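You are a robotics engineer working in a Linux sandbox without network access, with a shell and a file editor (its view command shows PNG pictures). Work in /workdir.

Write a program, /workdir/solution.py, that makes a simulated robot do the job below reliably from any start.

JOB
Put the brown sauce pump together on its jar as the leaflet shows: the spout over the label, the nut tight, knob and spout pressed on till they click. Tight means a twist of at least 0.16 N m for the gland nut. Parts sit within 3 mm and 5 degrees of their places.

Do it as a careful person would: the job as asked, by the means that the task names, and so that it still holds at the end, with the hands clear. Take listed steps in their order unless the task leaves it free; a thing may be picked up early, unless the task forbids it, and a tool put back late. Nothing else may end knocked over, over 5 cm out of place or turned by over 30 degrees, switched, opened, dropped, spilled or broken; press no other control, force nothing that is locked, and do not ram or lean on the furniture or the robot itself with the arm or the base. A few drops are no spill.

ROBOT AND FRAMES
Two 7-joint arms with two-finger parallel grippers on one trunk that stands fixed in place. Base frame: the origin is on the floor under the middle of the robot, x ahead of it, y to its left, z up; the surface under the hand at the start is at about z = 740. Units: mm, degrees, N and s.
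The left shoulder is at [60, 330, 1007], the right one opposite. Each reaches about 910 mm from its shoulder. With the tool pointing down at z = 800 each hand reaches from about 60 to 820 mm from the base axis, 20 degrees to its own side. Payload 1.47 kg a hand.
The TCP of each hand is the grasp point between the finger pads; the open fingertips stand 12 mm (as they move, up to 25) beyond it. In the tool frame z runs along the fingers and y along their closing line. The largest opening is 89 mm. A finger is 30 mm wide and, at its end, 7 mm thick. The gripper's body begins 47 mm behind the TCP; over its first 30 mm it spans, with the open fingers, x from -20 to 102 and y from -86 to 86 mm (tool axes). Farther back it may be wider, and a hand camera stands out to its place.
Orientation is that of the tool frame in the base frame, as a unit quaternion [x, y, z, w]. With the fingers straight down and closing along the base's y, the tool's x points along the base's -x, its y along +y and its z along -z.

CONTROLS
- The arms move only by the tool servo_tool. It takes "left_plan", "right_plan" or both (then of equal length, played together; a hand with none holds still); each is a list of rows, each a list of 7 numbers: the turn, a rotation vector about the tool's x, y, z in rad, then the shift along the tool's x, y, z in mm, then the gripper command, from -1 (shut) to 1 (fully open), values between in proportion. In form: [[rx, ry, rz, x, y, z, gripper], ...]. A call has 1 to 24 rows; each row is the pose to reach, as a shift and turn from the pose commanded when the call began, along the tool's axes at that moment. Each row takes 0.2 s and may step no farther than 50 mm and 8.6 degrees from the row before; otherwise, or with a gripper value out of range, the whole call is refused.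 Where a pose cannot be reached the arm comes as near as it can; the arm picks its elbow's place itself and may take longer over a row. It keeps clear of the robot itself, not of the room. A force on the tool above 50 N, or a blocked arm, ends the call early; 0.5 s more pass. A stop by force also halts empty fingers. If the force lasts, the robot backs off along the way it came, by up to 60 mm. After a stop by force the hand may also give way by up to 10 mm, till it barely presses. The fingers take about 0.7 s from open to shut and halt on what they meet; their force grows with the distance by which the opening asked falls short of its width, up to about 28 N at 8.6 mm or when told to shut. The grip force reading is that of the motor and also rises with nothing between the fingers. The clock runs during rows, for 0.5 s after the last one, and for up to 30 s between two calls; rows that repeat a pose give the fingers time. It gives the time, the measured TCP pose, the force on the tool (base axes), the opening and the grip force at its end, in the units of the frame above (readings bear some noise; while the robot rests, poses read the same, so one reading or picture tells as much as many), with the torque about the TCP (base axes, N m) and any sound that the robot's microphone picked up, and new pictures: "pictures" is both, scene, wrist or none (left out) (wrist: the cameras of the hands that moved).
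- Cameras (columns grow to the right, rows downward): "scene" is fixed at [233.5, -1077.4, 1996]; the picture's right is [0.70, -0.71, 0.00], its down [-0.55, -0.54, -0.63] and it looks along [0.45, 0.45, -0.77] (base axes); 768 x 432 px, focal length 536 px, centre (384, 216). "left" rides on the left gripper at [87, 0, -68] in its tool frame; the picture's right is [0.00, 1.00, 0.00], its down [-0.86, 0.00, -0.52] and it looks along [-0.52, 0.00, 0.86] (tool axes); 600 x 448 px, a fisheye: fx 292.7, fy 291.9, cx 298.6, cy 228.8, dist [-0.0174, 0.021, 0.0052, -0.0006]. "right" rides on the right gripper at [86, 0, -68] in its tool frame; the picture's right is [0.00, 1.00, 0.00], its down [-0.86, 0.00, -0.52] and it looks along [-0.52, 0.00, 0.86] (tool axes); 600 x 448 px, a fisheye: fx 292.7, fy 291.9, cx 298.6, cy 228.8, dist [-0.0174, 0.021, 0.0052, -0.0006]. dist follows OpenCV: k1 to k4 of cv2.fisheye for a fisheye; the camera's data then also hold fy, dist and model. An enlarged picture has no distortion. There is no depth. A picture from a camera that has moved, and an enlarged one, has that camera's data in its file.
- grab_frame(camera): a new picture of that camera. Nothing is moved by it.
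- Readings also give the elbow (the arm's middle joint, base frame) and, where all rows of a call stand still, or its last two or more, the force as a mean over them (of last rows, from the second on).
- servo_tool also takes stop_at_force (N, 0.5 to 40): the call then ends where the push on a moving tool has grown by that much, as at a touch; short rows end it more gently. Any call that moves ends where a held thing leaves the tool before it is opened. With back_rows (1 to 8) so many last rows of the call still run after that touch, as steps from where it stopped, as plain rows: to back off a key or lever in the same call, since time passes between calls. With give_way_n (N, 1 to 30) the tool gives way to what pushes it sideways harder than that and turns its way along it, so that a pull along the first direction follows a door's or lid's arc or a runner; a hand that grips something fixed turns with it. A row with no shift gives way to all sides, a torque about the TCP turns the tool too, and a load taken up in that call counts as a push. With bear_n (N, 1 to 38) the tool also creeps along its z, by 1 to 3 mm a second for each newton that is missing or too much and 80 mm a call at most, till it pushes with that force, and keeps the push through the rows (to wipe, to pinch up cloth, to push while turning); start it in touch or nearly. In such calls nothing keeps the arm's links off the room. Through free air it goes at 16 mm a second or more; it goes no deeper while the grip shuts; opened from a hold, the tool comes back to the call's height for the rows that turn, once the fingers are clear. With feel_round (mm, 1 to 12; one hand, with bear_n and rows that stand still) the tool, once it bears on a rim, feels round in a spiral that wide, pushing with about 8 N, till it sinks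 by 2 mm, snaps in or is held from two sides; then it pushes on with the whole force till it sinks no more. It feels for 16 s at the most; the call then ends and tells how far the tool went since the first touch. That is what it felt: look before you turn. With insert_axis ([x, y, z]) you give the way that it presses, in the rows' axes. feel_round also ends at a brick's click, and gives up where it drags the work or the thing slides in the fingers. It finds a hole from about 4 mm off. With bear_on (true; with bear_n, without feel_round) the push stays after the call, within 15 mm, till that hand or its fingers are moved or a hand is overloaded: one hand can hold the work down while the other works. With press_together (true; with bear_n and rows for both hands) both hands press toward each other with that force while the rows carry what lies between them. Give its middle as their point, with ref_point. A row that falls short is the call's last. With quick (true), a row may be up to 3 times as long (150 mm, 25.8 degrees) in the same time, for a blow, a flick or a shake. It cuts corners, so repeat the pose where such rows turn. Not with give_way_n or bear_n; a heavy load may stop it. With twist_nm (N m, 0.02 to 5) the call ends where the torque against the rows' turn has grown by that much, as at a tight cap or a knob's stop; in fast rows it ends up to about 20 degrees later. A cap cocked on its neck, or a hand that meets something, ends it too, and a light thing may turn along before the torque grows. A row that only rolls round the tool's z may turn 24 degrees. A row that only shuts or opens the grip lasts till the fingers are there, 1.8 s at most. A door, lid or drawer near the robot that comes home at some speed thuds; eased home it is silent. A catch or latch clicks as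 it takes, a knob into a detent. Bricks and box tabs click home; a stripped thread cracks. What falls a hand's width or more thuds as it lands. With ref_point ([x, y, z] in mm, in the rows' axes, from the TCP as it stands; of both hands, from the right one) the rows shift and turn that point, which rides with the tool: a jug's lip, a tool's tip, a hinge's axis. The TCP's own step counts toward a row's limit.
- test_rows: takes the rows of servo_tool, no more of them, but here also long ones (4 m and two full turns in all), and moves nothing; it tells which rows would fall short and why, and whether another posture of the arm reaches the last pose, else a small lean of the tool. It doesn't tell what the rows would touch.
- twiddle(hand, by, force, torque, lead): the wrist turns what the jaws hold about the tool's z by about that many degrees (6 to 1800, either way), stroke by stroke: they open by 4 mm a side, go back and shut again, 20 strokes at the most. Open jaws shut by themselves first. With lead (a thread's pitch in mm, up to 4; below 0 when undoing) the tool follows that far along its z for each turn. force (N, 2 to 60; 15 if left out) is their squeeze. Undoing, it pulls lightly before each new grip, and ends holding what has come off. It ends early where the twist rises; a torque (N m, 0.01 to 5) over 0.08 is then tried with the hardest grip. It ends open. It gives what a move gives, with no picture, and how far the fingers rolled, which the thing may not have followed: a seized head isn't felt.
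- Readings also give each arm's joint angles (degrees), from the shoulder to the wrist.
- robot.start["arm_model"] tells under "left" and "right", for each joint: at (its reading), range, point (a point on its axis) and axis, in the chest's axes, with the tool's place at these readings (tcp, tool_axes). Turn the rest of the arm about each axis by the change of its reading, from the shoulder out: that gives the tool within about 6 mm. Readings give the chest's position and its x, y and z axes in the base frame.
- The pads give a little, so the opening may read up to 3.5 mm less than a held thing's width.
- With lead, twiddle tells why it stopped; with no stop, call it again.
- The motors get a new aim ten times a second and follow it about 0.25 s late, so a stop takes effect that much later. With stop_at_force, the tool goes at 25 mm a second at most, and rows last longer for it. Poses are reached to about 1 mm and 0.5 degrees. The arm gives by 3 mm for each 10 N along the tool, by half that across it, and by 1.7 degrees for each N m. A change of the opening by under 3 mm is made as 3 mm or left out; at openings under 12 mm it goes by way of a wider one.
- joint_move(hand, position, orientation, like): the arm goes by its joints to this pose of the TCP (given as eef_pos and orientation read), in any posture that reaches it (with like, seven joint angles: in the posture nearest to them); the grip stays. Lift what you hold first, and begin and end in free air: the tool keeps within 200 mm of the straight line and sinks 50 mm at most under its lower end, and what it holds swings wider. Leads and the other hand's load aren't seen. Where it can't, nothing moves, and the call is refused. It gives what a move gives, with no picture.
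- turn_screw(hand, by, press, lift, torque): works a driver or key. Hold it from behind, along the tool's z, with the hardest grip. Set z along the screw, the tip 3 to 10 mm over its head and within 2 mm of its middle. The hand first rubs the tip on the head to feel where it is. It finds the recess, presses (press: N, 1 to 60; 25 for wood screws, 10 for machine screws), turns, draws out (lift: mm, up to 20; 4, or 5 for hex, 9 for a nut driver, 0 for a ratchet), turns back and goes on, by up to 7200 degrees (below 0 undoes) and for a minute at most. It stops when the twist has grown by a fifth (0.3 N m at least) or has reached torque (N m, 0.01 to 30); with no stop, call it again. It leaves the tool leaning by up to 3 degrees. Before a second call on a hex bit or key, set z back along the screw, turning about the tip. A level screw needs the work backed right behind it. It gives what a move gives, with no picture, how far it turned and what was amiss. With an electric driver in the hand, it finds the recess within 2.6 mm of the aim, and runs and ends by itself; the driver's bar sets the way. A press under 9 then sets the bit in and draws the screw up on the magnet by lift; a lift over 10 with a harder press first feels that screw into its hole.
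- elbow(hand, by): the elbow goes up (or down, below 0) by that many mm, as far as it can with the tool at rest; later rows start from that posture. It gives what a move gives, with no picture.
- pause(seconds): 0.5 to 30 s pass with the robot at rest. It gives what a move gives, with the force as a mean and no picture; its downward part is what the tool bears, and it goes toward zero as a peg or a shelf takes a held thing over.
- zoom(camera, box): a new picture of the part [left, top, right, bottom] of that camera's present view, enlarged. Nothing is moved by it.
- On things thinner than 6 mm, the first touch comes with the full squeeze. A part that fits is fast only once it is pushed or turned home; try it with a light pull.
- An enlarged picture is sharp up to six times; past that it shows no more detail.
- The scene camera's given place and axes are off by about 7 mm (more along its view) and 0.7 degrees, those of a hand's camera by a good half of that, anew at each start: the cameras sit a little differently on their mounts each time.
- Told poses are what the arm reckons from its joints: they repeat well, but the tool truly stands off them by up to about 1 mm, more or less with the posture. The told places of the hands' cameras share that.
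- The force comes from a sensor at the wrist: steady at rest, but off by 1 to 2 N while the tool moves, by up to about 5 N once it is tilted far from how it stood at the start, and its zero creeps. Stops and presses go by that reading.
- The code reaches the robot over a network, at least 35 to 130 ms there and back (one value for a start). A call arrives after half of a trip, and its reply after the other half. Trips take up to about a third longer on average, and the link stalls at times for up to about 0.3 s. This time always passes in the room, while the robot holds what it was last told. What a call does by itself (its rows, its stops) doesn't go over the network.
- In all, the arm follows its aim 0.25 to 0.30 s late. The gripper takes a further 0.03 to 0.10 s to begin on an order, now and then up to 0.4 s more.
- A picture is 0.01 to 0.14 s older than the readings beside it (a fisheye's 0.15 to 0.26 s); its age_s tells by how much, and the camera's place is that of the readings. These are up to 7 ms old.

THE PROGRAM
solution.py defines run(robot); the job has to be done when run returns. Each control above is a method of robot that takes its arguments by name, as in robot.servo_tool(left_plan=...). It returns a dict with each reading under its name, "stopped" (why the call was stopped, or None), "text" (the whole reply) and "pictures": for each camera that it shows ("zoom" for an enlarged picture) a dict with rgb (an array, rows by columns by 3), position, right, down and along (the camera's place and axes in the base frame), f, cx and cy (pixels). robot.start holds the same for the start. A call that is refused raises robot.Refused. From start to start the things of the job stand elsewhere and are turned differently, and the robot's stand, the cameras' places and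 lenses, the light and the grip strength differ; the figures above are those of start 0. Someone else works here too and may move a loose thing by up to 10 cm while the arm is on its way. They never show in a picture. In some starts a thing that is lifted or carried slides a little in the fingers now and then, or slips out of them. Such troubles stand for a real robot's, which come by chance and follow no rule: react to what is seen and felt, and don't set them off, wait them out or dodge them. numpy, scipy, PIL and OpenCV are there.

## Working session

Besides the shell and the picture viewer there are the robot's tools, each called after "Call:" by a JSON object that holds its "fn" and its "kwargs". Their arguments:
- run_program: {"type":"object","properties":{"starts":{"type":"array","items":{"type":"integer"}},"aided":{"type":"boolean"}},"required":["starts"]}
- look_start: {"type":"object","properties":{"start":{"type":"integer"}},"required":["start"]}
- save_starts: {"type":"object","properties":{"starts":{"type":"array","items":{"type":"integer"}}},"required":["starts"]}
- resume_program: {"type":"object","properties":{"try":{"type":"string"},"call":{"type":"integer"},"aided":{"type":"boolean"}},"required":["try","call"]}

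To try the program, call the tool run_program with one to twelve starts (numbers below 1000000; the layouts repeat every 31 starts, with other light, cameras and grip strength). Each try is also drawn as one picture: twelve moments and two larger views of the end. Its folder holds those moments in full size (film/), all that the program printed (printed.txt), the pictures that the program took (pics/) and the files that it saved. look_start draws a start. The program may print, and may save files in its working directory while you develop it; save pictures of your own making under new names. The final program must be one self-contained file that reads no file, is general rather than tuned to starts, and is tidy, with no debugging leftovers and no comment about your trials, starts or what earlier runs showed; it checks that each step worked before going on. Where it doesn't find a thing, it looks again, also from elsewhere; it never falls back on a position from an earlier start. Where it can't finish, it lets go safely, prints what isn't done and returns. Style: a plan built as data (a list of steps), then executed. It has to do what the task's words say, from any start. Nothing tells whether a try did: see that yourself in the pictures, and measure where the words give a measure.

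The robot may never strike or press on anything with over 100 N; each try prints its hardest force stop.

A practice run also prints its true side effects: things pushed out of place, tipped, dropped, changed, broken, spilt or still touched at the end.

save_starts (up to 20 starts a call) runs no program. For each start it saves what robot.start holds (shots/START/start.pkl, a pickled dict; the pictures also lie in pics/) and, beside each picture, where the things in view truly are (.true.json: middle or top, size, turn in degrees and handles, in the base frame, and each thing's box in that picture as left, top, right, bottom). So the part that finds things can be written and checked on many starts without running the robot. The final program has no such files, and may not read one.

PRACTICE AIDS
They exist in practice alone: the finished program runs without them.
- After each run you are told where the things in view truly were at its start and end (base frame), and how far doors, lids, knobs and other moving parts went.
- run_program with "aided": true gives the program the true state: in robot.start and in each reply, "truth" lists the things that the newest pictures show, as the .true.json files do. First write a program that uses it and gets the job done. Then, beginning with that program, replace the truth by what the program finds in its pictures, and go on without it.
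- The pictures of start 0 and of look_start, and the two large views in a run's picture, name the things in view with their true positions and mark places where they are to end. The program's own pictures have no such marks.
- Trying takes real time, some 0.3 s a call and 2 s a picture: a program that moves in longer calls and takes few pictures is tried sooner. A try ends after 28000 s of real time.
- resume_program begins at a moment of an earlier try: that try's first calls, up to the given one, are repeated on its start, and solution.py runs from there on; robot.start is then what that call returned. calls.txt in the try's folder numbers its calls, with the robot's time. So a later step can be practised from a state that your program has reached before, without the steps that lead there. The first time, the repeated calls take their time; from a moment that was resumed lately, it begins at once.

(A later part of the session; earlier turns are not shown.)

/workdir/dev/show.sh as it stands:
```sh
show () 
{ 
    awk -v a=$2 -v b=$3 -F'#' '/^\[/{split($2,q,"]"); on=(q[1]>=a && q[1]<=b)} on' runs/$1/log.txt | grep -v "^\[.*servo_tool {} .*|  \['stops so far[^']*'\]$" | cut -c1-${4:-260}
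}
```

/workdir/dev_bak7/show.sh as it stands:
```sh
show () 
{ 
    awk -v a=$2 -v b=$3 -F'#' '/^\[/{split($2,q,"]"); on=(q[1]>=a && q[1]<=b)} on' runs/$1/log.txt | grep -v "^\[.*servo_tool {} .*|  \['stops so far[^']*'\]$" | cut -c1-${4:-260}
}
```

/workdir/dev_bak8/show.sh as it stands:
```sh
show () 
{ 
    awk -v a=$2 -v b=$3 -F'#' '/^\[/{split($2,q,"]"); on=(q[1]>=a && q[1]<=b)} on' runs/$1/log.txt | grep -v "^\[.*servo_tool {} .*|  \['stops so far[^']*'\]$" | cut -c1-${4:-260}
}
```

```bash
cd /workdir; sed -n 441,1000p dev/d_job.py
```

```text
            hand = self.hand_for(self.poses[JAR].p)
            hand.opening = hand.FULL_OPENING
            jar = self.find(hand, JAR)
            spin = wrap(JAR_YAW - jar.yaw, 180)
            jar = self.poses[JAR] = upright(jar.p, JAR_YAW - spin)
            route = self.jar_route(jar)
            if apart(jar.p, route[-1].p) > 25 or abs(spin) > 10:
                self.slide_jar(route, [spin])
                continue
            labelled = self.shows_label(hand)
            if self.find(hand, JAR).distance(jar) > 6:
                continue
            if labelled:
                self.built = [JAR]
                return
            self.slide_jar(route[-1:], [spin + 180, spin - 180])
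        raise Setback("the jar does not stand with its label to the front")

    # ---- taking and letting go

    def ease(self, hand, part, tool, shut=False):
        """How well a hand can get at a part at a pose: within its reach, and clear of the other things."""
        outline = np.vstack([tool(hand.outline(opening)) for opening in ([0] if shut else [part.opening, part.width])])
        room = self.room(outline, part, PEG_BOARD, DRYING_BOARD, LID)
        sunk = max((self.floor(outline) + 1 - outline[:, 2]).max(), 0)
        across = (-hand.side * tool([[0, 0, 0], [0, 0, -247]])[:, 1]).max()  # toward the other arm
        tried = sum(np.exp(-tool.distance(grip) / 20) for grip in self.balked)
        reach = hand.reach_left(tool.shifted(35 * UP))
        return (3 * min(reach, 12) + 2 * min(room, 10) + 8 * min(room - 1, 0) - 8 * sunk
                - 3 * max(abs(hand.winding(tool)) - 145, 0) - 3 * max(across - 170, 0) - 50 * tried
                + np.random.uniform(0, 2 * self.setbacks))

    def best_grip(self, hand, part):
        """The tool's pose for taking a standing part by its top, leaning only as far as the reach asks for."""
        pose, options = self.poses[part], []
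        tips = pose(part.tips)
        for turned, along in product([0] if part is SPOUT else range(0, 281, 20), (0, -9, 9)):
            yaw = -90 if part is SPOUT else hand.easy_yaw(tips) + turned * hand.side - pose.yaw
            for lean in sorted(range(-27, 28, 3), key=abs):
                tool = pose * leaning(part.tips, yaw, lean) * Pose([along, 0, -fingertip(part.width)])
                tool = tool.shifted(UP * 15 * abs(np.sin(np.radians(lean))))
                options.append((self.ease(hand, part, tool) - 0.3 * abs(lean) - 0.03 * turned - 2 * abs(along), tool))
                if hand.reach_left(tool.shifted(35 * UP)) > 12:
                    break
        return best(options)

    def righting_lean(self, hand, part, tool, hold, slack=3.0):
        """The lean that stands a held part up, or else lays it from its head on its side, or else leaves it be."""
        present = np.degrees(np.arctan2(tool.R[2, 0], -tool.R[2, 2]))
        wanted = np.degrees(np.arctan2(hold.R[0, 2], -hold.R[2, 2]))
        if not hand.suits(part, hold) or abs(hold.R[1, 2]) > 0.6:
            return present
        if hand.LEANS[0] - slack <= wanted <= hand.LEANS[1] + slack:
            return wanted
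        return hand.LEANS[1] if abs(wrap(wanted - present)) > 135 else present

    def side_grip(self, part):
        """The hand and pose for taking a fallen part, so that leaning the hand comes nearest to standing it up."""
        pose, options = self.poses[part], []
        turns = range(0, 360, 30) if pose.tilt > 165 else (0, 180)
        for hand, turned, lean, along in product(self.hands, turns, range(-28, 29, 7), (-7, 0, 6, 11)):
            tool = leaning(pose([0, 0, part.waist]), pose.heading + turned, lean)
            tool = tool * Pose([-along, 0, 10 - fingertip(part.width)])
            fingers = tool(hand.outline(part.width))
            short = np.clip((self.floor(fingers) + 1.5 - fingers[:, 2]).max() / np.cos(np.radians(lean)), 0, 12)
            tool = tool * Pose([0, 0, -short])
            hold = tool.inverse() * pose
            righted = leaning([0, 0, 0], 0, self.righting_lean(hand, part, tool, hold, slack=1.0))
            fall = (righted * hold)(part.points)[:, 2].min() - righted(hand.outline(part.width))[:, 2].min()
            merit = (-(2.0 if part.soft else 0.4) * (righted * hold).tilt - 0.8 * max(fall, 0) - 6 * max(short - 5, 0)
                     - 0.4 * abs(along) - 0.1 * abs(lean))
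            options.append((merit + 0.02 * hand.side * pose.p[1] + self.ease(hand, part, tool), (hand, tool)))
        return best(options)

    def close_on(self, hand, thing, grip, height):
        """Comes down on a thing from this height and shuts the fingers on it."""
        self.hover(hand, grip.shifted(UP * height))
        if not hand.move(hand.within_reach(grip.shifted(UP * height)), grip.shifted(2 * UP), step=5, stop_at_force=5):
            self.balked.append(grip)
            raise Setback(f"the hand met something above the {thing.name}")
        hand.settle(grip)
        opening = hand.opening
        if thing.soft:  # fingers that shut fast ride up over rubber
            for width in np.arange(2 * thing.radius + 3, thing.radius, -6):
                hand.open_to(width)
        hand.open_to(0)
        if not thing.width - 4 < hand.width < thing.width + 10:
            hand.open_to(opening)
            raise Setback(f"the fingers missed the {thing.name}")
        hand.part, hand.hold = thing, hand.pose.inverse() * self.poses[thing]
        hand.ready = hand.clicked = False

    def uncock(self, part):
        """Sees to a ring that has stuck askew on its rim. Squeezed across, it would drop through.

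        If it leans little, a finger pushes its high side toward the middle. Otherwise it is taken out by its faces.
        """
        mouth, pose = self.place(*FITTINGS[part].gates[0]).p, self.poses[part]
        hand = self.hand_for(mouth)
        hand.opening = part.opening
        yaw = hand.easy_yaw(mouth) + hand.side * (hand.side * (pose.heading + 90 - hand.easy_yaw(mouth)) % 180)
        if pose.tilt > 32:
            self.close_on(hand, part, pointing_down([*pose(part.middle)[:2], mouth[2] + 2 + fingertip(0)], yaw), 40)
            hand.shift(30 * UP, step=5)
            return self.set_down(hand)
        tool = pointing_down(mouth + UP * (1.5 + fingertip(part.opening)), yaw)
        self.hover(hand, tool.shifted(40 * UP))
        if hand.move(tool, step=4, stop_at_force=4):
            hand.settle(tool)
            hand.shift(unit(pose.R[:, 2] * [1, 1, 0]) * (part.opening / 2 - part.radius + 4), step=1.0, stop_at_force=6)
        hand.move(Pose([*mouth[:2], hand.aim.p[2]], tool.R), tool.shifted(40 * UP), step=10)

    def obstructed(self, hand, part, grip):
        """Whether something is in the way of a grip, as far as the things' shapes or the hand's stops tell."""
        return self.ease(hand, part, grip) < -20 or sum(apart(grip.p, other.p) < 50 for other in self.balked) > 1

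    def shove(self, part):
        """Pushes a fallen part that no grip reaches into the open, with the shut fingers."""
        points, middle, options = self.poses[part](part.points), self.astray[part], []
        for heading in range(0, 360, 15):
            way = turn(heading * UP)[:, 0]
            rooms = [self.room(points + way * length, part) for length in (15, 35, 60, 80)]
            gain = min(rooms[-1], middle[0] + 80 * way[0] - self.area.near - 100, 60) + 5 * min(*rooms, 0)
            behind = middle - way * (((middle - points) @ way).max() + 18)
            for hand, turned, lean in product(self.hands, (90, -90), (-15, 0, 15)):
                tool = leaning([*behind[:2], points[:, 2].min()], heading + turned, lean) * Pose([0, 0, -fingertip(0)])
                tool = tool.shifted(UP * (2 + abs(lean) / 4))
                ease = min(self.ease(hand, part, tool.shifted(way * length), shut=True) for length in (0, 45, 90))
                options.append((ease + gain / 2 - 0.2 * abs(lean), (hand, tool, way)))
        hand, tool, way = best(options)
        self.take_turn(hand).opening = 0
        self.hover(hand, tool.shifted(50 * UP))
        if hand.move(tool, step=4, stop_at_force=4) and hand.shift(90 * way, step=2.5, stop_at_force=6):
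            self.astray[part] = middle + 80 * way
        else:
            self.balked.append(tool)
        hand.move(hand.within_reach(hand.aim.shifted(50 * UP - 4 * way)), step=10)

    def pick(self, part):
        """Takes a part, first standing it up if it has fallen over. Gives the hand, or None if the part is home."""
        for hand in self.hands:
            if hand.part and hand.ready:
                return hand
            if hand.part:
                self.set_down(hand)
        for _ in range(8):
            pose = self.locate(part)
            if self.seated(part, pose) and part not in self.to_click:
                return None
            self.astray[part] = pose(part.middle)  # until it is in its seat
            on_rim = np.linalg.norm(pose(part.middle) - self.seat(part)(part.middle)) < 14
            if part.soft and on_rim and 5 < pose.tilt < 140:
                self.uncock(part)
                continue
            if pose.tilt < (8 if part.soft else FALLEN):
                hand = self.hand_for(pose.p)
                hand.opening = part.opening
                self.close_on(hand, part, self.best_grip(hand, part), part.height - part.tips[2] + 17)
                if not self.seated(part, pose):
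                    hand.shift(pose.R @ UP * 30, step=8)
                return hand
            hand, grip = self.side_grip(part)
            if self.obstructed(hand, part, grip):
                self.shove(part)
                continue
            self.take_turn(hand).opening = part.opening
            self.close_on(hand, part, grip, 45)
            if part is SPOUT and self.righting_lean(hand, part, grip, hand.hold) > 45:
                return hand
            self.set_down(hand)
        raise Setback(f"the {part.name} does not stay on its feet")

    def let_go(self, hand, way):
        """Opens the fingers and draws them back."""
        part = hand.part
        self.poses[part], hand.part = hand.pose * hand.hold, None
        hand.open_to(part.opening)
        hand.move(hand.within_reach(hand.aim * Pose([0, 0, -way])), step=15)

    def free_spot(self, hand):
        """The tool's pose for putting the held part on the table: standing if it can, else handy to take again."""
        part, options = hand.part, []
        lean = self.righting_lean(hand, part, hand.aim, hand.hold)
        if part is SPOUT and lean > 45:  # it can't stand on the table
            lean -= part.rests[1]
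        if hand.suits(part, hand.hold):
            own_side = range(130, 551, 30) if hand is self.left else range(-400, -129, 30)
            taker, spots = hand, product(range(340, 461, 30), own_side)
        else:
            taker, spots = self.partner(hand), product(range(380, 621, 40), range(-150, 151, 30))
        for spot, yaw in product(spots, [90 * hand.side] if lean > 30 else range(0, 360, 30)):
            tool = leaning([*spot, TABLE], yaw, lean)
            tool = tool.shifted(UP * hand.hang(tool))
            pose = tool * hand.hold
            awkward = abs(wrap((pose.heading if pose.tilt > FALLEN else yaw) - taker.easy_yaw(spot)))
            room = min(self.room(tool(hand.points), part), spot[0] - self.area.near - 30, 70)
            remote = 0.05 * abs(spot[1]) if taker is hand else 0.2 * apart(spot, taker.shoulder)
            options.append((room + self.ease(hand, part, tool.shifted(5 * UP)) - 0.2 * awkward - remote, tool))
        return best(options)

    def set_down(self, hand):
        part, tool = hand.part, self.free_spot(hand)
        hand.move(*self.low_route(hand, Pose(tool.p + 50 * UP, turn([0, 0, tool.yaw - hand.aim.yaw]) @ hand.aim.R)))
        self.travel(hand, tool.shifted(50 * UP))
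        if hand.move(tool.shifted(4 * UP), step=3, stop_at_force=8):
            hand.move(tool.shifted(-8 * UP), step=1.2, stop_at_force=3)
        self.astray[part] = (hand.pose * hand.hold)(part.middle)
        self.let_go(hand, 50)

    # ---- putting a part in

    @property
    def base(self):
        """What the work is measured from: the jar, or the lid once that is on."""
        return self.built[:2][-1]

    def place(self, host, point):
        return self.poses[host] * Pose(point)

    def seat(self, part):
        return self.place(*FITTINGS[part].seat)

    def seated(self, part, pose):
        """Whether a part at this pose is in its seat, or needs no more than a push."""
        return part.mismatch(pose, self.seat(part)) < (6 if FITTINGS[part].click else 2.5)

    def tool_for(self, hand, foot):
        """The tool's pose that holds the part upright with its foot at a point, turned as the jar is."""
        if hand.part.period:
            return upright(foot, self.poses[self.base].yaw) * hand.hold.inverse()
        return upright(foot, hand.easy_yaw(foot) - hand.hold.inverse().yaw) * hand.hold.inverse()

    def see_held(self, hand):
        """How the part sits in the fingers. It is taken to have slid only where the picture says so."""
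        part, last = hand.part, hand.hold
        view = hand.look((hand.pose * last)(part.middle), part.size + 10)
        view.tool = Pose()
        if part.soft:  # squeezed out of shape, it is known by the colour of the end that faces the camera
            end = last([0, 0, part.height]) + [[part.radius + x, 0, 0] for x in range(-4, 8)]
            return Fit(last, float(view.sample(view.likeness(part.colour), view.pixels(end)).max() > 0.15), 0)
        spin, pivot = 1.0 if part.period else 0.0, last.inverse()([0, 0, 15])
        rolls = (0, -7, 7) if part is LID else range(-30, 31, 6) if part is SPOUT and last.tilt < 135 else [0]
        slack = [1, 0.3, 0.03, *part.rocks, spin]
        fit = fit_edges(part.shapes, last, [view], slack, 1.6 + part.rocks[0] / 3, pivot=pivot)
        for _ in range(2):
            if fit.support > part.support + 0.2:
                break
            starts = [last.turned_about(pivot, [0, swing, 0]).shifted(-slide * hand.pose.R[2]) * Pose(R=turn(roll * UP))
                      for slide, swing, roll in product((0, 4, 8), (0, -5, 5), rolls)]
            slack = [2, 0.3, 2, 3 * spin + part.rocks[0], 3, 3 * spin]
            other = plainest(fit_edges(part.shapes, start, [view], slack, 3.0, pivot=pivot) for start in starts)
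            if other.support < fit.support + 0.05 + min(0.03 * part.mismatch(other.pose, fit.pose), 0.1):
                break
            fit, last = other, other.pose
        return fit

    def see_built(self, hand, part, pose, point, radius):
        """The fit of a built part round one of its points. The rod may lean any way till the guide holds it."""
        view = hand.look(pose(point), radius)
        starts, slack = [pose], [1, 1, 0.05, part.wobble, part.wobble, 2 if part.period and radius > part.radius else 0]
        if part is PLUNGER:
            leans = [np.zeros(3)] if GUIDE in self.built else [np.zeros(3), *ring(3.5, 0)]
            starts, slack = [self.seat(part).nudged([0, 0, 0, *lean]) for lean in leans], [0.5, 0.5, 0, 2, 2, 0]
        reach, screens = 2.5 if part is PLUNGER else 2.0, self.screens(part, hand)
        return plainest(fit_edges(part.shapes, start, [view], slack, reach, screens) for start in starts)

    def present(self, hand):
        """Holds the part where the camera sees it and its opening, and looks how it sits in the fingers."""
        fitting = FITTINGS[hand.part]
        tool = self.tool_for(hand, self.place(*fitting.gates[0]).p + np.multiply(fitting.sighting, [1, hand.side, 1]))
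        if tool.tilt < 135:  # a level hand would hide the opening
            tool = tool.shifted(tool.R[:, 2] * [-90, -90, 0] - 20 * UP)
        self.travel(hand, tool)
        held = self.see_held(hand)
        if held.support < 0.8 * hand.part.support:
            raise Setback(f"the {hand.part.name} does not sit in the fingers as it was taken")
        hand.hold = held.pose

    def take_aim(self, hand):
        """Measures the held part and the rims that it has to pass, and ends with the part above them."""
        for _ in range(3):
            self.present(hand)
            last = self.poses[self.base]
            seen = self.recognise(hand, self.base, last)
            self.note(self.base, seen or self.find(hand, self.base))
            if apart(last.p, self.poses[self.base].p) < 8:
                break
        for host, point in FITTINGS[hand.part].gates:
            if host is not JAR:
                self.poses[host] = self.see_built(hand, host, self.poses[host], point, 32).pose
        if not seen:
            self.present(hand)

    def enter(self, hand, mouth, depth):
        """Feels the held part past a rim, touch by touch. Gives the step from the mouth at which it went in."""
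        offsets = PROBES + np.random.uniform(-0.3, 0.3, 3) * [1, 1, 0] * min(self.setbacks, 1)
        misses = 0
        for _ in offsets:
            probe = turn([0, 0, hand.aim.yaw]) @ offsets[misses] * (2 if hand.part is LID else 1)
            tool = self.tool_for(hand, mouth + probe)
            hand.settle(tool.shifted(2.5 * UP), 0.25)
            free = hand.move(tool.shifted(-depth * UP), step=1.2, stop_at_force=3)
            if free or tool.p[2] - hand.pose.p[2] > min(ENTERED, depth - 0.5):
                return probe
            hand.move(tool.shifted(2.5 * UP))
            held = self.see_held(hand)
            slid = held.support > hand.part.support + 0.15 and held.pose.distance(hand.hold) > 1.5
            hand.hold, misses = (held.pose, 0) if slid else (hand.hold, misses + 1)
        raise Setback(f"the {hand.part.name} does not go in")

    def press_home(self, hand):
        """Pushes down, yielding sideways, till a click is heard or the push reaches its limit."""
        hand.rest()
        idle = hand.force
        for _ in range(12):
            if hand.clicked or hand.force[2] - idle[2] > PRESS:
                break
            hand.shift(hand.GIVE * (hand.force - idle) * [1, 1, 0] - 2 * UP, step=1.5)
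        if hand.clicked:
            self.to_click.remove(hand.part)

    def lies_in_barrel(self, hand, part):
        """Looks straight down the barrel, where the ball and then the spring each darken a wider ring of the floor."""
        barrel = self.poses[BARREL]
        tool = hand.above(barrel.p, barrel.p[2] + BARREL.height + 40)
        self.hover(hand, tool.shifted((barrel.p - tool(hand.mount.p)) * [1, 1, 0]))
        view = hand.look(barrel(BARREL.middle), 10)
        fit = fit_edges(BARREL.shapes, barrel, [view], [1, 1, 0, 0, 0, 0], 2.2, self.screens(BARREL))
        shades = [view.brightness(fit.pose(ring(radius, 4))) for radius in (part.radius - 1.5, 8.3, 11, 14)]
        return fit.support > BARREL.support and shades[0] < 0.6 * max(shades)

    def confirm(self, hand, part, seat):
        """Looks whether a part sits in its place, and measures it there."""
        if part in SUNK and self.lies_in_barrel(hand, part):
            return self.note(part, seat)
        for turned in () if part in SUNK else (0, 40):
            yaw = hand.easy_yaw(seat.p) + turned * hand.side
            self.hover(hand, pointing_down(seat([0, 0, part.height + 70]), yaw) * Pose([-20, 0, 0]))
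            fit = self.see_built(hand, part, seat, [0, 0, part.height], part.radius + 25)
            if fit.support > 0.9 * part.support and apart(fit.pose.p, seat.p) < 2.8:
                return self.note(part, fit.pose)
        raise Setback(f"the {part.name} does not sit in its place")

    def thread(self, hand):
        """Takes the held part past its rims. Gives the point at which its foot went in."""
        part, fitting = hand.part, FITTINGS[hand.part]
        self.take_aim(hand)
        for number, (host, point) in enumerate(fitting.gates):
            mouth = self.poses[host](point)
            if not number:
                hand.move(self.tool_for(hand, mouth + 25 * UP))
            if not hand.move(self.tool_for(hand, mouth + 7 * UP), step=4, stop_at_force=4):
                raise Setback(f"the {part.name} has met something on its way")
            foot = mouth + self.enter(hand, mouth, min(mouth[2] - self.seat(part).p[2] - fitting.drop, 7.0))
        return foot

    def insert(self, hand):
        """Takes the held part down to its seat, and lets it go."""
        part, pose = hand.part, hand.pose * hand.hold
        foot = pose.p if self.seated(part, pose) else self.thread(hand)
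        seat = self.seat(part)
        hand.move(self.tool_for(hand, [*foot[:2], seat.p[2] + (FITTINGS[part].drop or -1.5)]), step=3, stop_at_force=4)
        if part in self.to_click:
            self.press_home(hand)
        if part in self.to_click and not self.seated(part, hand.pose * hand.hold):
            hand.shift(40 * UP)
            raise Setback(f"the {part.name} has missed its seat")
        self.let_go(hand, 40)
        self.astray[part] = seat(part.middle)
        if part in self.to_click:
            raise Setback(f"the {part.name} has not clicked")
        self.confirm(hand, part, seat)

    def fit(self, part):
        if hand := self.pick(part):
            hand.ready = True
            self.insert(hand)
        self.built.append(part)

    def tighten(self):
        """Runs the nut down its thread and then pulls it up, pressing on it so that the jar stands still."""
        hand = self.take_turn(self.right)
        hand.opening = NUT.opening
        seat = self.find(hand, LID) * TIGHT_NUT
        self.close_on(hand, NUT, hand.above(seat.p, self.poses[NUT].p[2] + NUT.tips[2] + fingertip(NUT.width)), 60)
        hand.part, hand.opening = None, NUT.opening + 5
        for _ in range(3):
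            if hand.read(self.robot.twiddle(hand=hand.name, by=1800, lead=2, torque=0.12), 1.0)["stopped"]:
                break
        tight = False
        for _ in range(4):
            hand.move(hand.above(hand.aim.p, hand.aim.p[2]))
            hand.open_to(0)
            stroke = [hand.aim * Pose(R=turn([0, 0, 2.5 * k])) for k in range(1, 25)]
            stopped = hand.play(stroke, bear_n=12, twist_nm=TWIST)["stopped"]
            tight = "torque" in (stopped or "") and hand.width > NUT.width - 4
            hand.open_to(NUT.opening)
            if tight:
                break
        hand.shift(70 * UP)
        if not tight:
            raise Setback("the nut does not get tight")
        self.confirm(hand, NUT, self.find(hand, LID) * TIGHT_NUT)

    def stand_clear(self):
        for hand in self.hands:
            if hand.part:
                self.set_down(hand)
            self.park(hand)

    def recover(self):
        """Makes ready for another attempt. A part that is still held is kept, or every other time taken anew."""
        for hand in self.hands:
            hand.rest(1.5)
            hand.ready &= self.setbacks % 2 == 0
            if hand.part is JAR:
                self.let_go(hand, 40)
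            if hand.emptied:
                self.astray[hand.part], hand.part = (hand.pose * hand.hold)(hand.part.middle), None
            if hand.part and hand.twisted:
                self.park(hand)

    def carry_out(self, title, action, *arguments):
        """Tries a step of the plan till it has worked. False if it is given up."""
        self.setbacks = self.vain_searches = 0
        while self.setbacks < ATTEMPTS and self.vain_searches < SEARCHES:
            try:
                action(self, *arguments)
                return True
            except (Setback, self.robot.Refused) as setback:
                print(f"{title}: {setback}")
            with suppress(Setback, self.robot.Refused):
                self.recover()
            self.setbacks += 1
        return False


PLAN = [
    ("look over the table", Job.survey),
    ("true the left camera", Job.true_camera, BARREL),
    ("true the right camera", Job.true_camera, GUIDE),
    ("stand the jar ready", Job.bring_jar),
    ("lay the lid on the jar", Job.fit, LID),
    ("put the seal in the neck", Job.fit, SEAL),
    ("hang the barrel in the seal", Job.fit, BARREL),
    ("drop the ball in the barrel", Job.fit, BALL),
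    ("put the spring in the barrel", Job.fit, SPRING),
    ("stand the plunger on the spring", Job.fit, PLUNGER),
    ("slide the guide down the rod", Job.fit, GUIDE),
    ("set the nut on the neck", Job.fit, NUT),
    ("tighten the nut", Job.tighten),
    ("press the knob on", Job.fit, KNOB),
    ("press the spout in", Job.fit, SPOUT),
    ("take the hands away", Job.stand_clear),
]


def run(robot):
    job = Job(robot)
    for number, step in enumerate(PLAN):
        if not job.carry_out(*step):
            with suppress(Setback, robot.Refused):
                job.stand_clear()
            print("Not done: " + "; ".join(title for title, *_ in PLAN[number:]))
            return
    print("The pump is put together.")
```

```bash
cd /workdir; cat dev/q13.py; cat dev/z_dev.py; ls runs | tail -30; ls runs/062_start155 | head -50; ls shots | wc -l
```

```text
"""offline identify on saved examine views: q13.py glob..."""
for f in ('a_vision','b_hand','c_things','d_job','dbg'): exec(open(f'/workdir/dev/{f}.py').read())
import pickle,glob,time,sys
np.set_printoptions(suppress=True,precision=1,linewidth=170)
ALL=[JAR,LID,SEAL,BARREL,BALL,SPRING,PLUNGER,GUIDE,NUT,KNOB,SPOUT,PEG_BOARD,DRYING_BOARD]
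TH=dict(zip('jar lid seal barrel ball spring plunger guide nut knob spout peg drying'.split(),ALL)); by={t.name:t for t in ALL}
for g in sys.argv[1:]:
  for f in sorted(glob.glob('/workdir/runs/'+g)):
    vs,n,pt,poses,built,T=pickle.load(open(f,'rb')); views=[View(l,Pose(**t),Pose(**m),w) for l,t,m,w in vs]
    j=Job.__new__(Job); j.poses={by[k]:Pose(**p) for k,p in poses.items()}; j.built=[by[k] for k in built]; j.setbacks=0; j.astray={}; part=TH[n]
    exp=[j.poses[part],j.seat(part),*(j.place(*g) for g in FITTINGS[part].gates)]
    t=time.time(); r=j.identify(part,np.array(pt['p']),views,exp); tt=T.get(n)
    near=tt and apart(tt['centre'],pt['p'])<25
    if r or near: print(f[14:-4],'at',np.round(pt['p']),'->',f'{r(part.middle)} tilt {r.tilt:.0f}' if r else None,'TRUE',tt and (tt['centre'],tt['tilt']),'%.0fs'%(time.time()-t),'' if r and tt and apart(r(part.middle),tt['centre'])<4 and abs(r.tilt-tt['tilt'])<8 else '<<<<<',flush=True)


# ================= dev layer
import pickle, sys, time as _time, traceback
np.set_printoptions(suppress=True,precision=1,linewidth=200)
LOG=open('log.txt','w',buffering=1); ST=dict(n=0,t=0,T={},T0={},calls=0,step='',robot=None)
def log(*a): print(f"[{ST['t']:.0f} #{ST['calls']}]",*a,file=LOG)
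KEY={'jar':'jar','lid':'lid','seal':'seal','barrel':'barrel','ball':'ball','spring':'spring','plunger':'plunger','rod guide':'guide','gland nut':'nut','knob':'knob','spout':'spout','peg board':'peg','drying board':'drying'}
def key(n): w=n.split(); return w[-2] if w[-1]=='board' else w[-1]
def tdesc(t): return f"{t['centre'][:2]} z{t['foot_top_z']} yaw {t['yaw']} tilt {t['tilt']}"
class Spy:
    def __init__(s,r): s.r=r; s.start=r.start; s.Refused=r.Refused; s.take(r.start)
    def take(s,rep):
        ST['t']=rep.get('time',ST['t'])
        if 'truth' in rep: ST['T']={key(t['name']):t for t in rep['truth']}
    def __getattr__(s,name):
        def f(**k):
            rep=getattr(s.r,name)(**k); ST['calls']+=1; s.take(rep)
            ex=[l[:200] for l in rep['text'].split('\n') if l.strip() and not l.startswith(('left_','right_','time','chest','picture','stopped in row','stops so far')) and 'joints allow' not in l and name not in('zoom','grab_frame','pause')]
            opts={a:b for a,b in k.items() if 'plan' not in a and a not in('camera','box','seconds','like','orientation')}
            h='left' if 'left_plan' in k or k.get('hand')=='left' else 'right'
            if ex or (rep.get('stopped') and 'stop_at_force' not in opts) or (opts and 'stop_at_force' not in opts): log('     .',name,opts,'p',rep[h+'_eef_pos'],'F',rep[h+'_force'],'Tz',rep[h+'_wrist_torque'][2],'w',rep[h+'_grip_width'],'|',(rep.get('stopped') or '')[:110],ex)
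            elif rep.get('stopped'): log('     . touch',rep[h+'_eef_pos'],'F',rep[h+'_force'],'' if 'as much as was asked' in rep['stopped'] else rep['stopped'])
            return rep
        return f
ALL=[JAR,LID,SEAL,BARREL,BALL,SPRING,PLUNGER,GUIDE,NUT,KNOB,SPOUT,PEG_BOARD,DRYING_BOARD]
_fit=fit_edges
def fit_edges(shapes,start,views,slack,reach=2.0,screens=(),**k):
    f=_fit(shapes,start,views,slack,reach,screens,**k); th=[t for t in ALL if t.shapes is shapes]; n=KEY[th[0].name] if th else '?'
    v=views[0]; held=not v.tool.p.any(); caller=sys._getframe(1).f_code.co_name
    if caller.startswith('<'): caller=sys._getframe(2).f_code.co_name
    if caller=='plainest': caller=sys._getframe(3).f_code.co_name
    if not hasattr(v,'num'):
        ST['n']+=1; v.num=ST['n']; v.best=-1
        if KEEP: pickle.dump(([(w.lens,vars(w.tool),vars(w.mount),w.width) for w in views],n,vars(start),[([KEY[t.name] for t in ALL if t.shapes is sh][0],vars(p)) for sh,p in screens],ST['T']),open(f'v{v.num:03d}_{n}_{caller}.pkl','wb'))
    if f.support<=v.best and caller in('see_held','see_built','plainest'): return f
    if f.support>v.best:
        v.best=f.support; cv2.imwrite(f'v{v.num:03d}_{n}_{caller}.jpg',overlay(v,[(shapes,f.pose)],600,screens)[:,:,::-1])
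    d=f.pose.p-start.p; rv=Rotation.from_matrix(f.pose.R@start.R.T).as_rotvec(degrees=True); t=ST['T'].get(n)
    log(f'   v{v.num} {caller} {n} sup {f.support:.2f} n {f.count} p',f.pose.p,'yaw %.1f'%f.pose.yaw,'d',d,rv,'TRUE '+tdesc(t) if t else '')
    return f
_sweep=sweep
def sweep(thing,view,rest,radius,*a,**k):
    if len(rest)>40 and radius==20 or sys._getframe(1).f_code.co_name=='examine': return _sweep(thing,view,rest,radius,*a,**k)
    t=_time.process_time(); r=_sweep(thing,view,rest,radius,*a,**k)
    if radius>30 or not r or r[0][0]<0.25:
        tt=ST['T'].get(KEY[thing.name]); log('   sweep',thing.name,radius,'%.1fs'%(_time.process_time()-t),[('%.2f'%s,p.p.round().tolist(),round(p.yaw)) for s,p in r],'TRUE '+tdesc(tt) if tt else '')
    return r
def spy(cls,name,after=None):
    f=getattr(cls,name)
    def g(s,*a,**k):
        r=f(s,*a,**k); log('  ',name,after(s,r,*a) if after else r); return r
    setattr(cls,name,g)
spy(Job,'enter',lambda s,r,h,m,d:f'probe {r} mouth {m} foot {(h.pose*h.hold).p} F {h.force}')
spy(Job,'close_on',lambda s,r,h,t,g,*a:f'{h.name} {t.name} w {h.width} yaw {h.yaw_of(g):.0f} lean {180-g.tilt:.0f} reach {h.reach_left(g):.0f} err {h.pose.p-g.p} F {h.force}')
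spy(Hand,'open_to',lambda s,r,w:f'{w:.0f} -> w {s.width} sq {s.squeeze} p {s.pose.p} F {s.force}')
spy(Job,'shows_label'); spy(Job,'press_home',lambda s,r,h,*a:f'{h.clicked} F {h.force} foot {(h.pose*h.hold).p if h.part else h.pose.p}')
spy(Job,'slide_jar',lambda s,r,route,spins:f'{[p.p for p in route]} {spins}')
_lg=Job.let_go
def _let_go(s,h,*a): log('   let_go foot',(h.pose*h.hold).p,'F',h.force); return _lg(s,h,*a)
Job.let_go=_let_go
def world(robot,job):
    T={}
    for cam in ('scene',):
        robot.grab_frame(camera=cam); T.update(ST['T'])
    for n,t in T.items():
        o=ST['T0'].get(n)
        if o and (np.abs(np.array(o['centre'])-t['centre']).max()>2.5 or abs(o['tilt']-t['tilt'])>3): log('  WORLD',n,tdesc(o),'->',tdesc(t))
        ST['T0'][n]=t
_run=run
def run(robot):
    aided='truth' in robot.start; robot=Spy(robot)
    for k,(title,action,*args) in enumerate(PLAN):
        def wrapped(job,*a,title=title,action=action):
            log('==',title)
            try: action(job,*a)
            except Setback as e: log('!! SETBACK',e); raise
            except Exception: log(traceback.format_exc()); raise
            finally:
                if aided: world(robot,job)
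            if not (job.left.part or job.right.part):
                pickle.dump(dict(poses={t.name:vars(p) for t,p in job.poses.items()},built=[t.name for t in job.built],mounts=[vars(job.left.mount),vars(job.right.mount)],call=ST['calls']),open(f'state{[s[0] for s in PLAN0].index(title):02d}.pkl','wb'))
        PLAN[k]=(title,wrapped,*args)
    if RESUME:
        st=RESUME; by={t.name:t for t in ALL}; init=Job.__init__
        robot.start['pictures']={k:robot.r.grab_frame(camera=k)['pictures'][k] for k in('left','right')}
        def new(s,r):
            init(s,r); s.poses={by[n]:Pose(**p) for n,p in st['poses'].items()}; s.built=[by[n] for n in st['built']]; s.left.mount,s.right.mount=[Pose(**m) for m in st['mounts']]; s.left.doubt=s.right.doubt=np.zeros(6); s.area=Area(*(s.poses[DRYING_BOARD].p[[0,0,1]]+[-430,175,-880]))
        Job.__init__=new; del PLAN[:st['step']+1]
    if UPTO: del PLAN[[s[0] for s in PLAN].index(PLAN0[UPTO][0])+1:]
    _run(robot)
    log('END')
PLAN0=list(PLAN)
def pd(p): return f'{p.p} tilt {p.tilt:.0f} yaw {p.yaw:.0f}'
def tr(part): t=ST['T'].get(KEY[part.name]); return f"TRUE {t['centre']} tilt {t['tilt']}" if t else 'TRUE ?'
spy(Job,'leads',lambda s,r,v,part:f'{part.name} eye {v.eye.round()} '+' '.join(f'{m:.2f}{p.round()}' for m,p in r)+tr(part))
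spy(Job,'side_grip',lambda s,r,part:f'{r[0].name} yaw {r[0].yaw_of(r[1]):.0f} hold {(r[1].inverse()*s.poses[part])([0,0,part.waist])} lean {np.degrees(np.arctan2(r[1].R[2,0],-r[1].R[2,2])):.0f} -> {s.righting_lean(r[0],part,r[1],r[1].inverse()*s.poses[part]):.0f}')
_ex=Job.examine
def _examine(s,part,point,expected,**kw):
    global fit_edges
    loud=fit_edges; fits=[]
    def quiet(sh,st,views,*a,**k):
        f=_fit(sh,st,views,*a,**k)
        if len(views)==4: fits.append((f,views))
        return f
    fit_edges=quiet; t=_time.process_time()
    try: r=_ex(s,part,point,expected,**kw)
    finally: fit_edges=loud
    ST['n']+=1
    if fits:
        f,views=([x for x in fits if x[0].pose is r] or [max(fits,key=lambda x:x[0].support)])[0]
        tile(f"v{ST['n']:03d}_{KEY[part.name]}_examine.jpg",[overlay(v,[(part.shapes,f.pose)],400) for v in(views[0],views[3])],2)
        pickle.dump(([(w.lens,vars(w.tool),vars(w.mount),w.width) for w in views],KEY[part.name],vars(Pose(point)),{t.name:vars(p) for t,p in s.poses.items()},[t.name for t in s.built],ST['T']),open(f"x{ST['n']:03d}_{KEY[part.name]}.pkl",'wb'))
    log(f"   examine v{ST['n']} {part.name} at {point.round()} ->",f"{'OK' if r else 'none'} {f.pose(part.middle)} tilt {f.pose.tilt:.0f} sup {f.support:.2f} n {f.count}" if fits else 'nothing',tr(part),'%.0fs'%(_time.process_time()-t))
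    return r
Job.examine=_examine
_ld=Job.leads
def _leads(s,v,part):
    global sweep
    loud=sweep; sweep=_sweep
    try: r=_ld(s,v,part)
    finally: sweep=loud
    ST['n']+=1; im=v.rgb.copy()
    for m,p in r: cv2.circle(im,tuple(v.pixels(p).astype(int).tolist()),int(4+20*m),(255,0,255),1)
    cv2.imwrite(f"v{ST['n']:03d}_{KEY[part.name]}_leads.jpg",im[:,:,::-1]); return r
Job.leads=_leads

_br=View.brightness
def _brightness(s,p):
    r=_br(s,p); ST.setdefault('B',[]).append(int(r)); return r
View.brightness=_brightness
spy(Job,'lies_in_barrel',lambda s,r,h,part:f"{part.name} {r} {ST['B'][-4:]}")
spy(Job,'obstructed',lambda s,r,h,part,g:f"{r} ease {s.ease(h,part,g):.0f}")
spy(Job,'shove',lambda s,r,part:f"{part.name} -> {s.astray[part]} balked {len(s.balked)}")
058_start126
058_start127
058_start128
059_start109
060_start129
060_start130
060_start131
060_start132
060_start133
060_start134
060_start135
060_start136
061_start129
061_start130
061_start131
061_start132
061_start134
061_start136
062_start137
062_start138
062_start139
062_start140
062_start141
062_start142
062_start143
062_start155
062_start156
062_start157
062_start158
062_start159
calls.txt
film
film.png
log.txt
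pics
printed.txt
solution.py
state00.pkl
state01.pkl
state02.pkl
state03.pkl
state04.pkl
v001_barrel_recognise.jpg
v002_barrel_true_camera.jpg
v003_guide_recognise.jpg
v004_guide_true_camera.jpg
v005_jar_recognise.jpg
v006_jar_recognise.jpg
v007_jar_recognise.jpg
v008_jar_recognise.jpg
v009_jar_recognise.jpg
v010_jar_recognise.jpg
v011_jar_recognise.jpg
v012_lid_recognise.jpg
v013_drying_see_board.jpg
v014_peg_see_board.jpg
v015_jar_recognise.jpg
v016_lid_leads.jpg
v017_lid_examine.jpg
v018_lid_see_held.jpg
v019_jar_recognise.jpg
v020_lid_see_held.jpg
v021_lid_see_held.jpg
v022_lid_see_held.jpg
v023_lid_see_built.jpg
v024_seal_recognise.jpg
v025_drying_see_board.jpg
v026_peg_see_board.jpg
v027_lid_recognise.jpg
v028_seal_recognise.jpg
v029_seal_leads.jpg
v030_seal_examine.jpg
v031_seal_leads.jpg
v032_seal_leads.jpg
v033_seal_leads.jpg
v034_seal_leads.jpg
v035_seal_leads.jpg
v036_seal_leads.jpg
v037_seal_leads.jpg
v038_seal_leads.jpg
20
```

```bash
cd /workdir; . dev/show.sh; show 062_start139 455 478 230; python3 dev/sm.py 062 139 | cut -c1-170 | tail -40
```

```text
[741 #465]    sweep rod guide 15 0.6s [('0.25', [408.0, 42.0, 875.0], -92), ('0.25', [398.0, 44.0, 874.0], -88)] TRUE [452.0, -223.0] z[740.0, 756.0] yaw 134.0 tilt 180
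[741 #465]    sweep rod guide 15 0.6s [('0.22', [398.0, 54.0, 869.0], -81), ('0.21', [408.0, 47.0, 876.0], -97)] TRUE [452.0, -223.0] z[740.0, 756.0] yaw 134.0 tilt 180
[741 #465]    sweep rod guide 15 1.0s [('0.23', [410.0, 39.0, 889.0], 89), ('0.23', [412.0, 37.0, 882.0], 89)] TRUE [452.0, -223.0] z[740.0, 756.0] yaw 134.0 tilt 180
[741 #465]    sweep rod guide 20 0.0s [('0.22', [407.0, 37.0, 856.0], 0), ('0.20', [402.0, 39.0, 856.0], 0)] TRUE [452.0, -223.0] z[740.0, 756.0] yaw 134.0 tilt 180
[741 #465]    sweep rod guide 20 0.2s [('0.18', [393.0, 35.0, 864.0], 15), ('0.17', [395.0, 31.0, 864.0], 30), ('0.17', [413.0, 57.0, 864.0], -105)] TRUE [452.0, -223.0] z[740.0, 756.0] yaw 134.0 tilt 180
[741 #465]    sweep rod guide 20 0.2s [('0.19', [421.0, 22.0, 869.0], 75), ('0.18', [426.0, 21.0, 869.0], 75), ('0.17', [411.0, 15.0, 869.0], 75)] TRUE [452.0, -223.0] z[740.0, 756.0] yaw 134.0 tilt 180
[741 #465]    sweep rod guide 20 0.1s [('0.21', [414.0, 36.0, 872.0], 0), ('0.19', [410.0, 34.0, 872.0], 0)] TRUE [452.0, -223.0] z[740.0, 756.0] yaw 134.0 tilt 180
[741 #465]    sweep rod guide 15 0.7s [('0.24', [410.0, 38.0, 876.0], -99), ('0.23', [409.0, 47.0, 876.0], -82)] TRUE [452.0, -223.0] z[740.0, 756.0] yaw 134.0 tilt 180
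[741 #465]    sweep rod guide 20 0.0s [('0.23', [419.0, 39.0, 856.0], 0), ('0.23', [416.0, 31.0, 856.0], 0)] TRUE [452.0, -223.0] z[740.0, 756.0] yaw 134.0 tilt 180
[741 #465]    sweep rod guide 20 0.2s [('0.24', [407.0, 40.0, 869.0], 165), ('0.23', [412.0, 39.0, 869.0], 135), ('0.23', [401.0, 25.0, 869.0], -45)] TRUE [452.0, -223.0] z[740.0, 756.0] yaw 134.0 tilt 180
[741 #465]    sweep rod guide 20 0.1s [('0.23', [414.0, 34.0, 872.0], 0), ('0.19', [419.0, 37.0, 872.0], 0)] TRUE [452.0, -223.0] z[740.0, 756.0] yaw 134.0 tilt 180
[741 #465]    examine v60 rod guide at [414.  36. 875.] -> OK [414.6  34.3 870.1] tilt 156 sup 0.61 n 360 TRUE [452.0, -223.0, 748.0] tilt 180 21s
[741 #465]    side_grip left yaw 71 hold [-7.  -0.  17.6] lean -14 -> 75
[741 #465]    obstructed False ease -13
[767 #467]      . joint_move {'hand': 'right', 'position': [380.0, -400.0, 1050.0]} p [380.2, -399.7, 1049.7] F [0.1, 0.2, -0.1] Tz 0.02 w 88.8 |  []
[779 #473]    open_to 0 -> w 25.1 sq 27.8 p [410.5  21.2 885.4] F [ 0.9 -0.6  5.5]
[779 #473]    close_on left rod guide w 25.1 yaw 71 lean 14 reach 218 err [-0.2 -1.4  2.8] F [ 0.9 -0.6  5.5]
[783 #474]      . servo_tool {} p [395.6, 86.4, 970.9] F [1.2, 0.4, -0.1] Tz 0.04 w 0.0 | stopped in row 17 (left hand): the held thing left the tool; the commanded pose is now the measured one []
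[783 #474] !! SETBACK the rod guide has slipped out of the fingers
[783 #475]   WORLD seal [416.0, 35.0] z[847.0, 858.0] yaw -53.0 tilt 0 -> [398.0, 126.0] z[752.0, 790.0] yaw -82.0 tilt 60
[783 #475]   WORLD barrel [415.0, 35.0] z[758.0, 873.0] yaw 62.0 tilt 0 -> [406.0, 148.0] z[726.0, 785.0] yaw 9.0 tilt 87
[783 #475]   WORLD plunger [415.0, 35.0] z[824.0, 923.0] yaw -116.0 tilt 0 -> [396.0, 232.0] z[732.0, 772.0] yaw 180.0 tilt 98
[787 #477] == slide the guide down the rod
##### 062_start139
[190 #112] !! DROPPED lid [486.5 194.7 862.1]
[244 #142]    examine v17 lid at [512. 204. 754.] -> OK [509.2 205.3 766.1] tilt 10 sup 0.81 n 1921 TRUE [510.0, 205.0, 766.0] tilt 10 8s
[271 #151] lay the lid on the jar | held v18 0.43 tilt 5
[409 #249] !! DROPPED ball [559.4 207.3 822. ]
[443 #268]    lies_in_barrel ball False [117, 109, 88, 93]
[465 #284]    examine v36 ball at [570. 221. 767.] -> OK [571.1 222.4 767. ] tilt 0 sup 0.91 n 192 TRUE [571.0, 222.0, 767.0] tilt 3 1s
[489 #299] drop the ball in the barrel | held v37 0.72 tilt 3
[504 #314]    lies_in_barrel ball True [2, 121, 68, 50]
[556 #349]    lies_in_barrel spring True [4, 8, 79, 47]
[578 #367] !! DROPPED plunger [ 690.7 -201.5 827. ]
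[629 #397]    examine v51 plunger at [ 702. -209. 810.] -> OK [ 701.1 -209.2 809.5] tilt 0 sup 0.85 n 833 TRUE [701.0, -210.0, 809.0] tilt 0 5s
[701 #438] !! DROPPED rod guide [413.4 35.5 968.9]
[741 #465]    examine v60 rod guide at [414. 36. 875.] -> OK [414.6 34.3 870.1] tilt 156 sup 0.61 n 360 TRUE [452.0, -223.0, 748.0] tilt 180 21s
[741 #465]    side_grip left yaw 71 hold [-7. -0. 17.6] lean -14 -> 75
[783 #474] slide the guide down the rod | .  {} p [395.6, 86.4, 970.9] F [1.2, 0.4, -0.1]  w 0.0 | stopped in row 17 (left hand): the held thing left the tool; the comman
[783 #475] slide the guide down the rod | WORLD seal [416.0, 35.0] z[847.0, 858.0] yaw -53.0 tilt 0 -> [398.0, 126.0] z[752.0, 790.0] yaw -82.0 tilt 60
[783 #475] slide the guide down the rod | WORLD barrel [415.0, 35.0] z[758.0, 873.0] yaw 62.0 tilt 0 -> [406.0, 148.0] z[726.0, 785.0] yaw 9.0 tilt 87
[783 #475] slide the guide down the rod | WORLD plunger [415.0, 35.0] z[824.0, 923.0] yaw -116.0 tilt 0 -> [396.0, 232.0] z[732.0, 772.0] yaw 180.0 tilt 98
[831 #503]    examine v65 rod guide at [409. 179. 752.] -> none [406.8 182.6 752.9] tilt 90 sup 0.47 n 542 TRUE [452.0, -223.0, 748.0] tilt 180 8s
[861 #518]    examine v67 rod guide at [411. 198. 753.] -> none [401.4 180.2 759.2] tilt 80 sup 0.51 n 566 TRUE [452.0, -223.0, 748.0] tilt 180 7s
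[902 #537]    examine v70 rod guide at [ 453. -223. 748.] -> OK [ 452.6 -222.6 747.8] tilt 180 sup 0.88 n 730 TRUE [452.0, -223.0, 748.0] tilt 180 9s
[902 #537]    side_grip right yaw -30 hold [-7. -0. 22.3] lean 0 -> 75
[988 #576]    examine v74 rod guide at [ 400. -143. 760.] -> OK [ 400.7 -152.4 750.2] tilt 61 sup 0.97 n 505 TRUE [400.0, -153.0, 751.0] tilt 62 16s
[988 #576]    side_grip right yaw -89 hold [-7. -0. 15.4] lean 0 -> 61
[1078 #617]    examine v78 rod guide at [ 370. -119. 748.] -> OK [ 369.8 -120.4 747.8] tilt 0 sup 0.98 n 470 TRUE [370.0, -121.0, 748.0] tilt 0 14s
[1152 #661] !! SETBACK the rod guide does not sit in its place
[1190 #687]    examine v88 rod guide at [413. 35. 873.] -> none [405.7 40.9 861.2] tilt 70 sup 0.41 n 292 TRUE [413.0, 35.0, 756.0] tilt 0 21s
[1236 #703]    examine v90 rod guide at [412. 108. 753.] -> none [406.5 91.1 748.3] tilt 72 sup 0.58 n 65 TRUE ? 6s
[1260 #715]    examine v91 rod guide at [404. 182. 752.] -> none [401.2 181.2 746.2] tilt 70 sup 0.51 n 539 TRUE ? 7s
[1290 #730]    examine v93 rod guide at [411. 199. 753.] -> none [400.4 182.3 745.5] tilt 73 sup 0.47 n 499 TRUE ? 9s
[1328 #747]    examine v95 rod guide at [402. 155. 752.] -> none [403.3 172. 742.4] tilt 70 sup 0.51 n 487 TRUE ? 6s
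[1378 #771]    examine v99 rod guide at [406. 167. 753.] -> none [405.8 181.7 755.4] tilt 91 sup 0.53 n 560 TRUE ? 7s
[1429 #797]    examine v103 rod guide at [402. 215. 753.] -> none [396.6 206.7 752.2] tilt 70 sup 0.45 n 531 TRUE ? 9s
[1429 #797] !! SETBACK the rod guide is not to be seen
[1429 #798] slide the guide down the rod | WORLD seal [398.0, 126.0] z[752.0, 790.0] yaw -82.0 tilt 60 -> [390.0, 129.0] z[734.0, 780.0] yaw -81.0 tilt 80
[1446 #801] END
   touches guide:2
```

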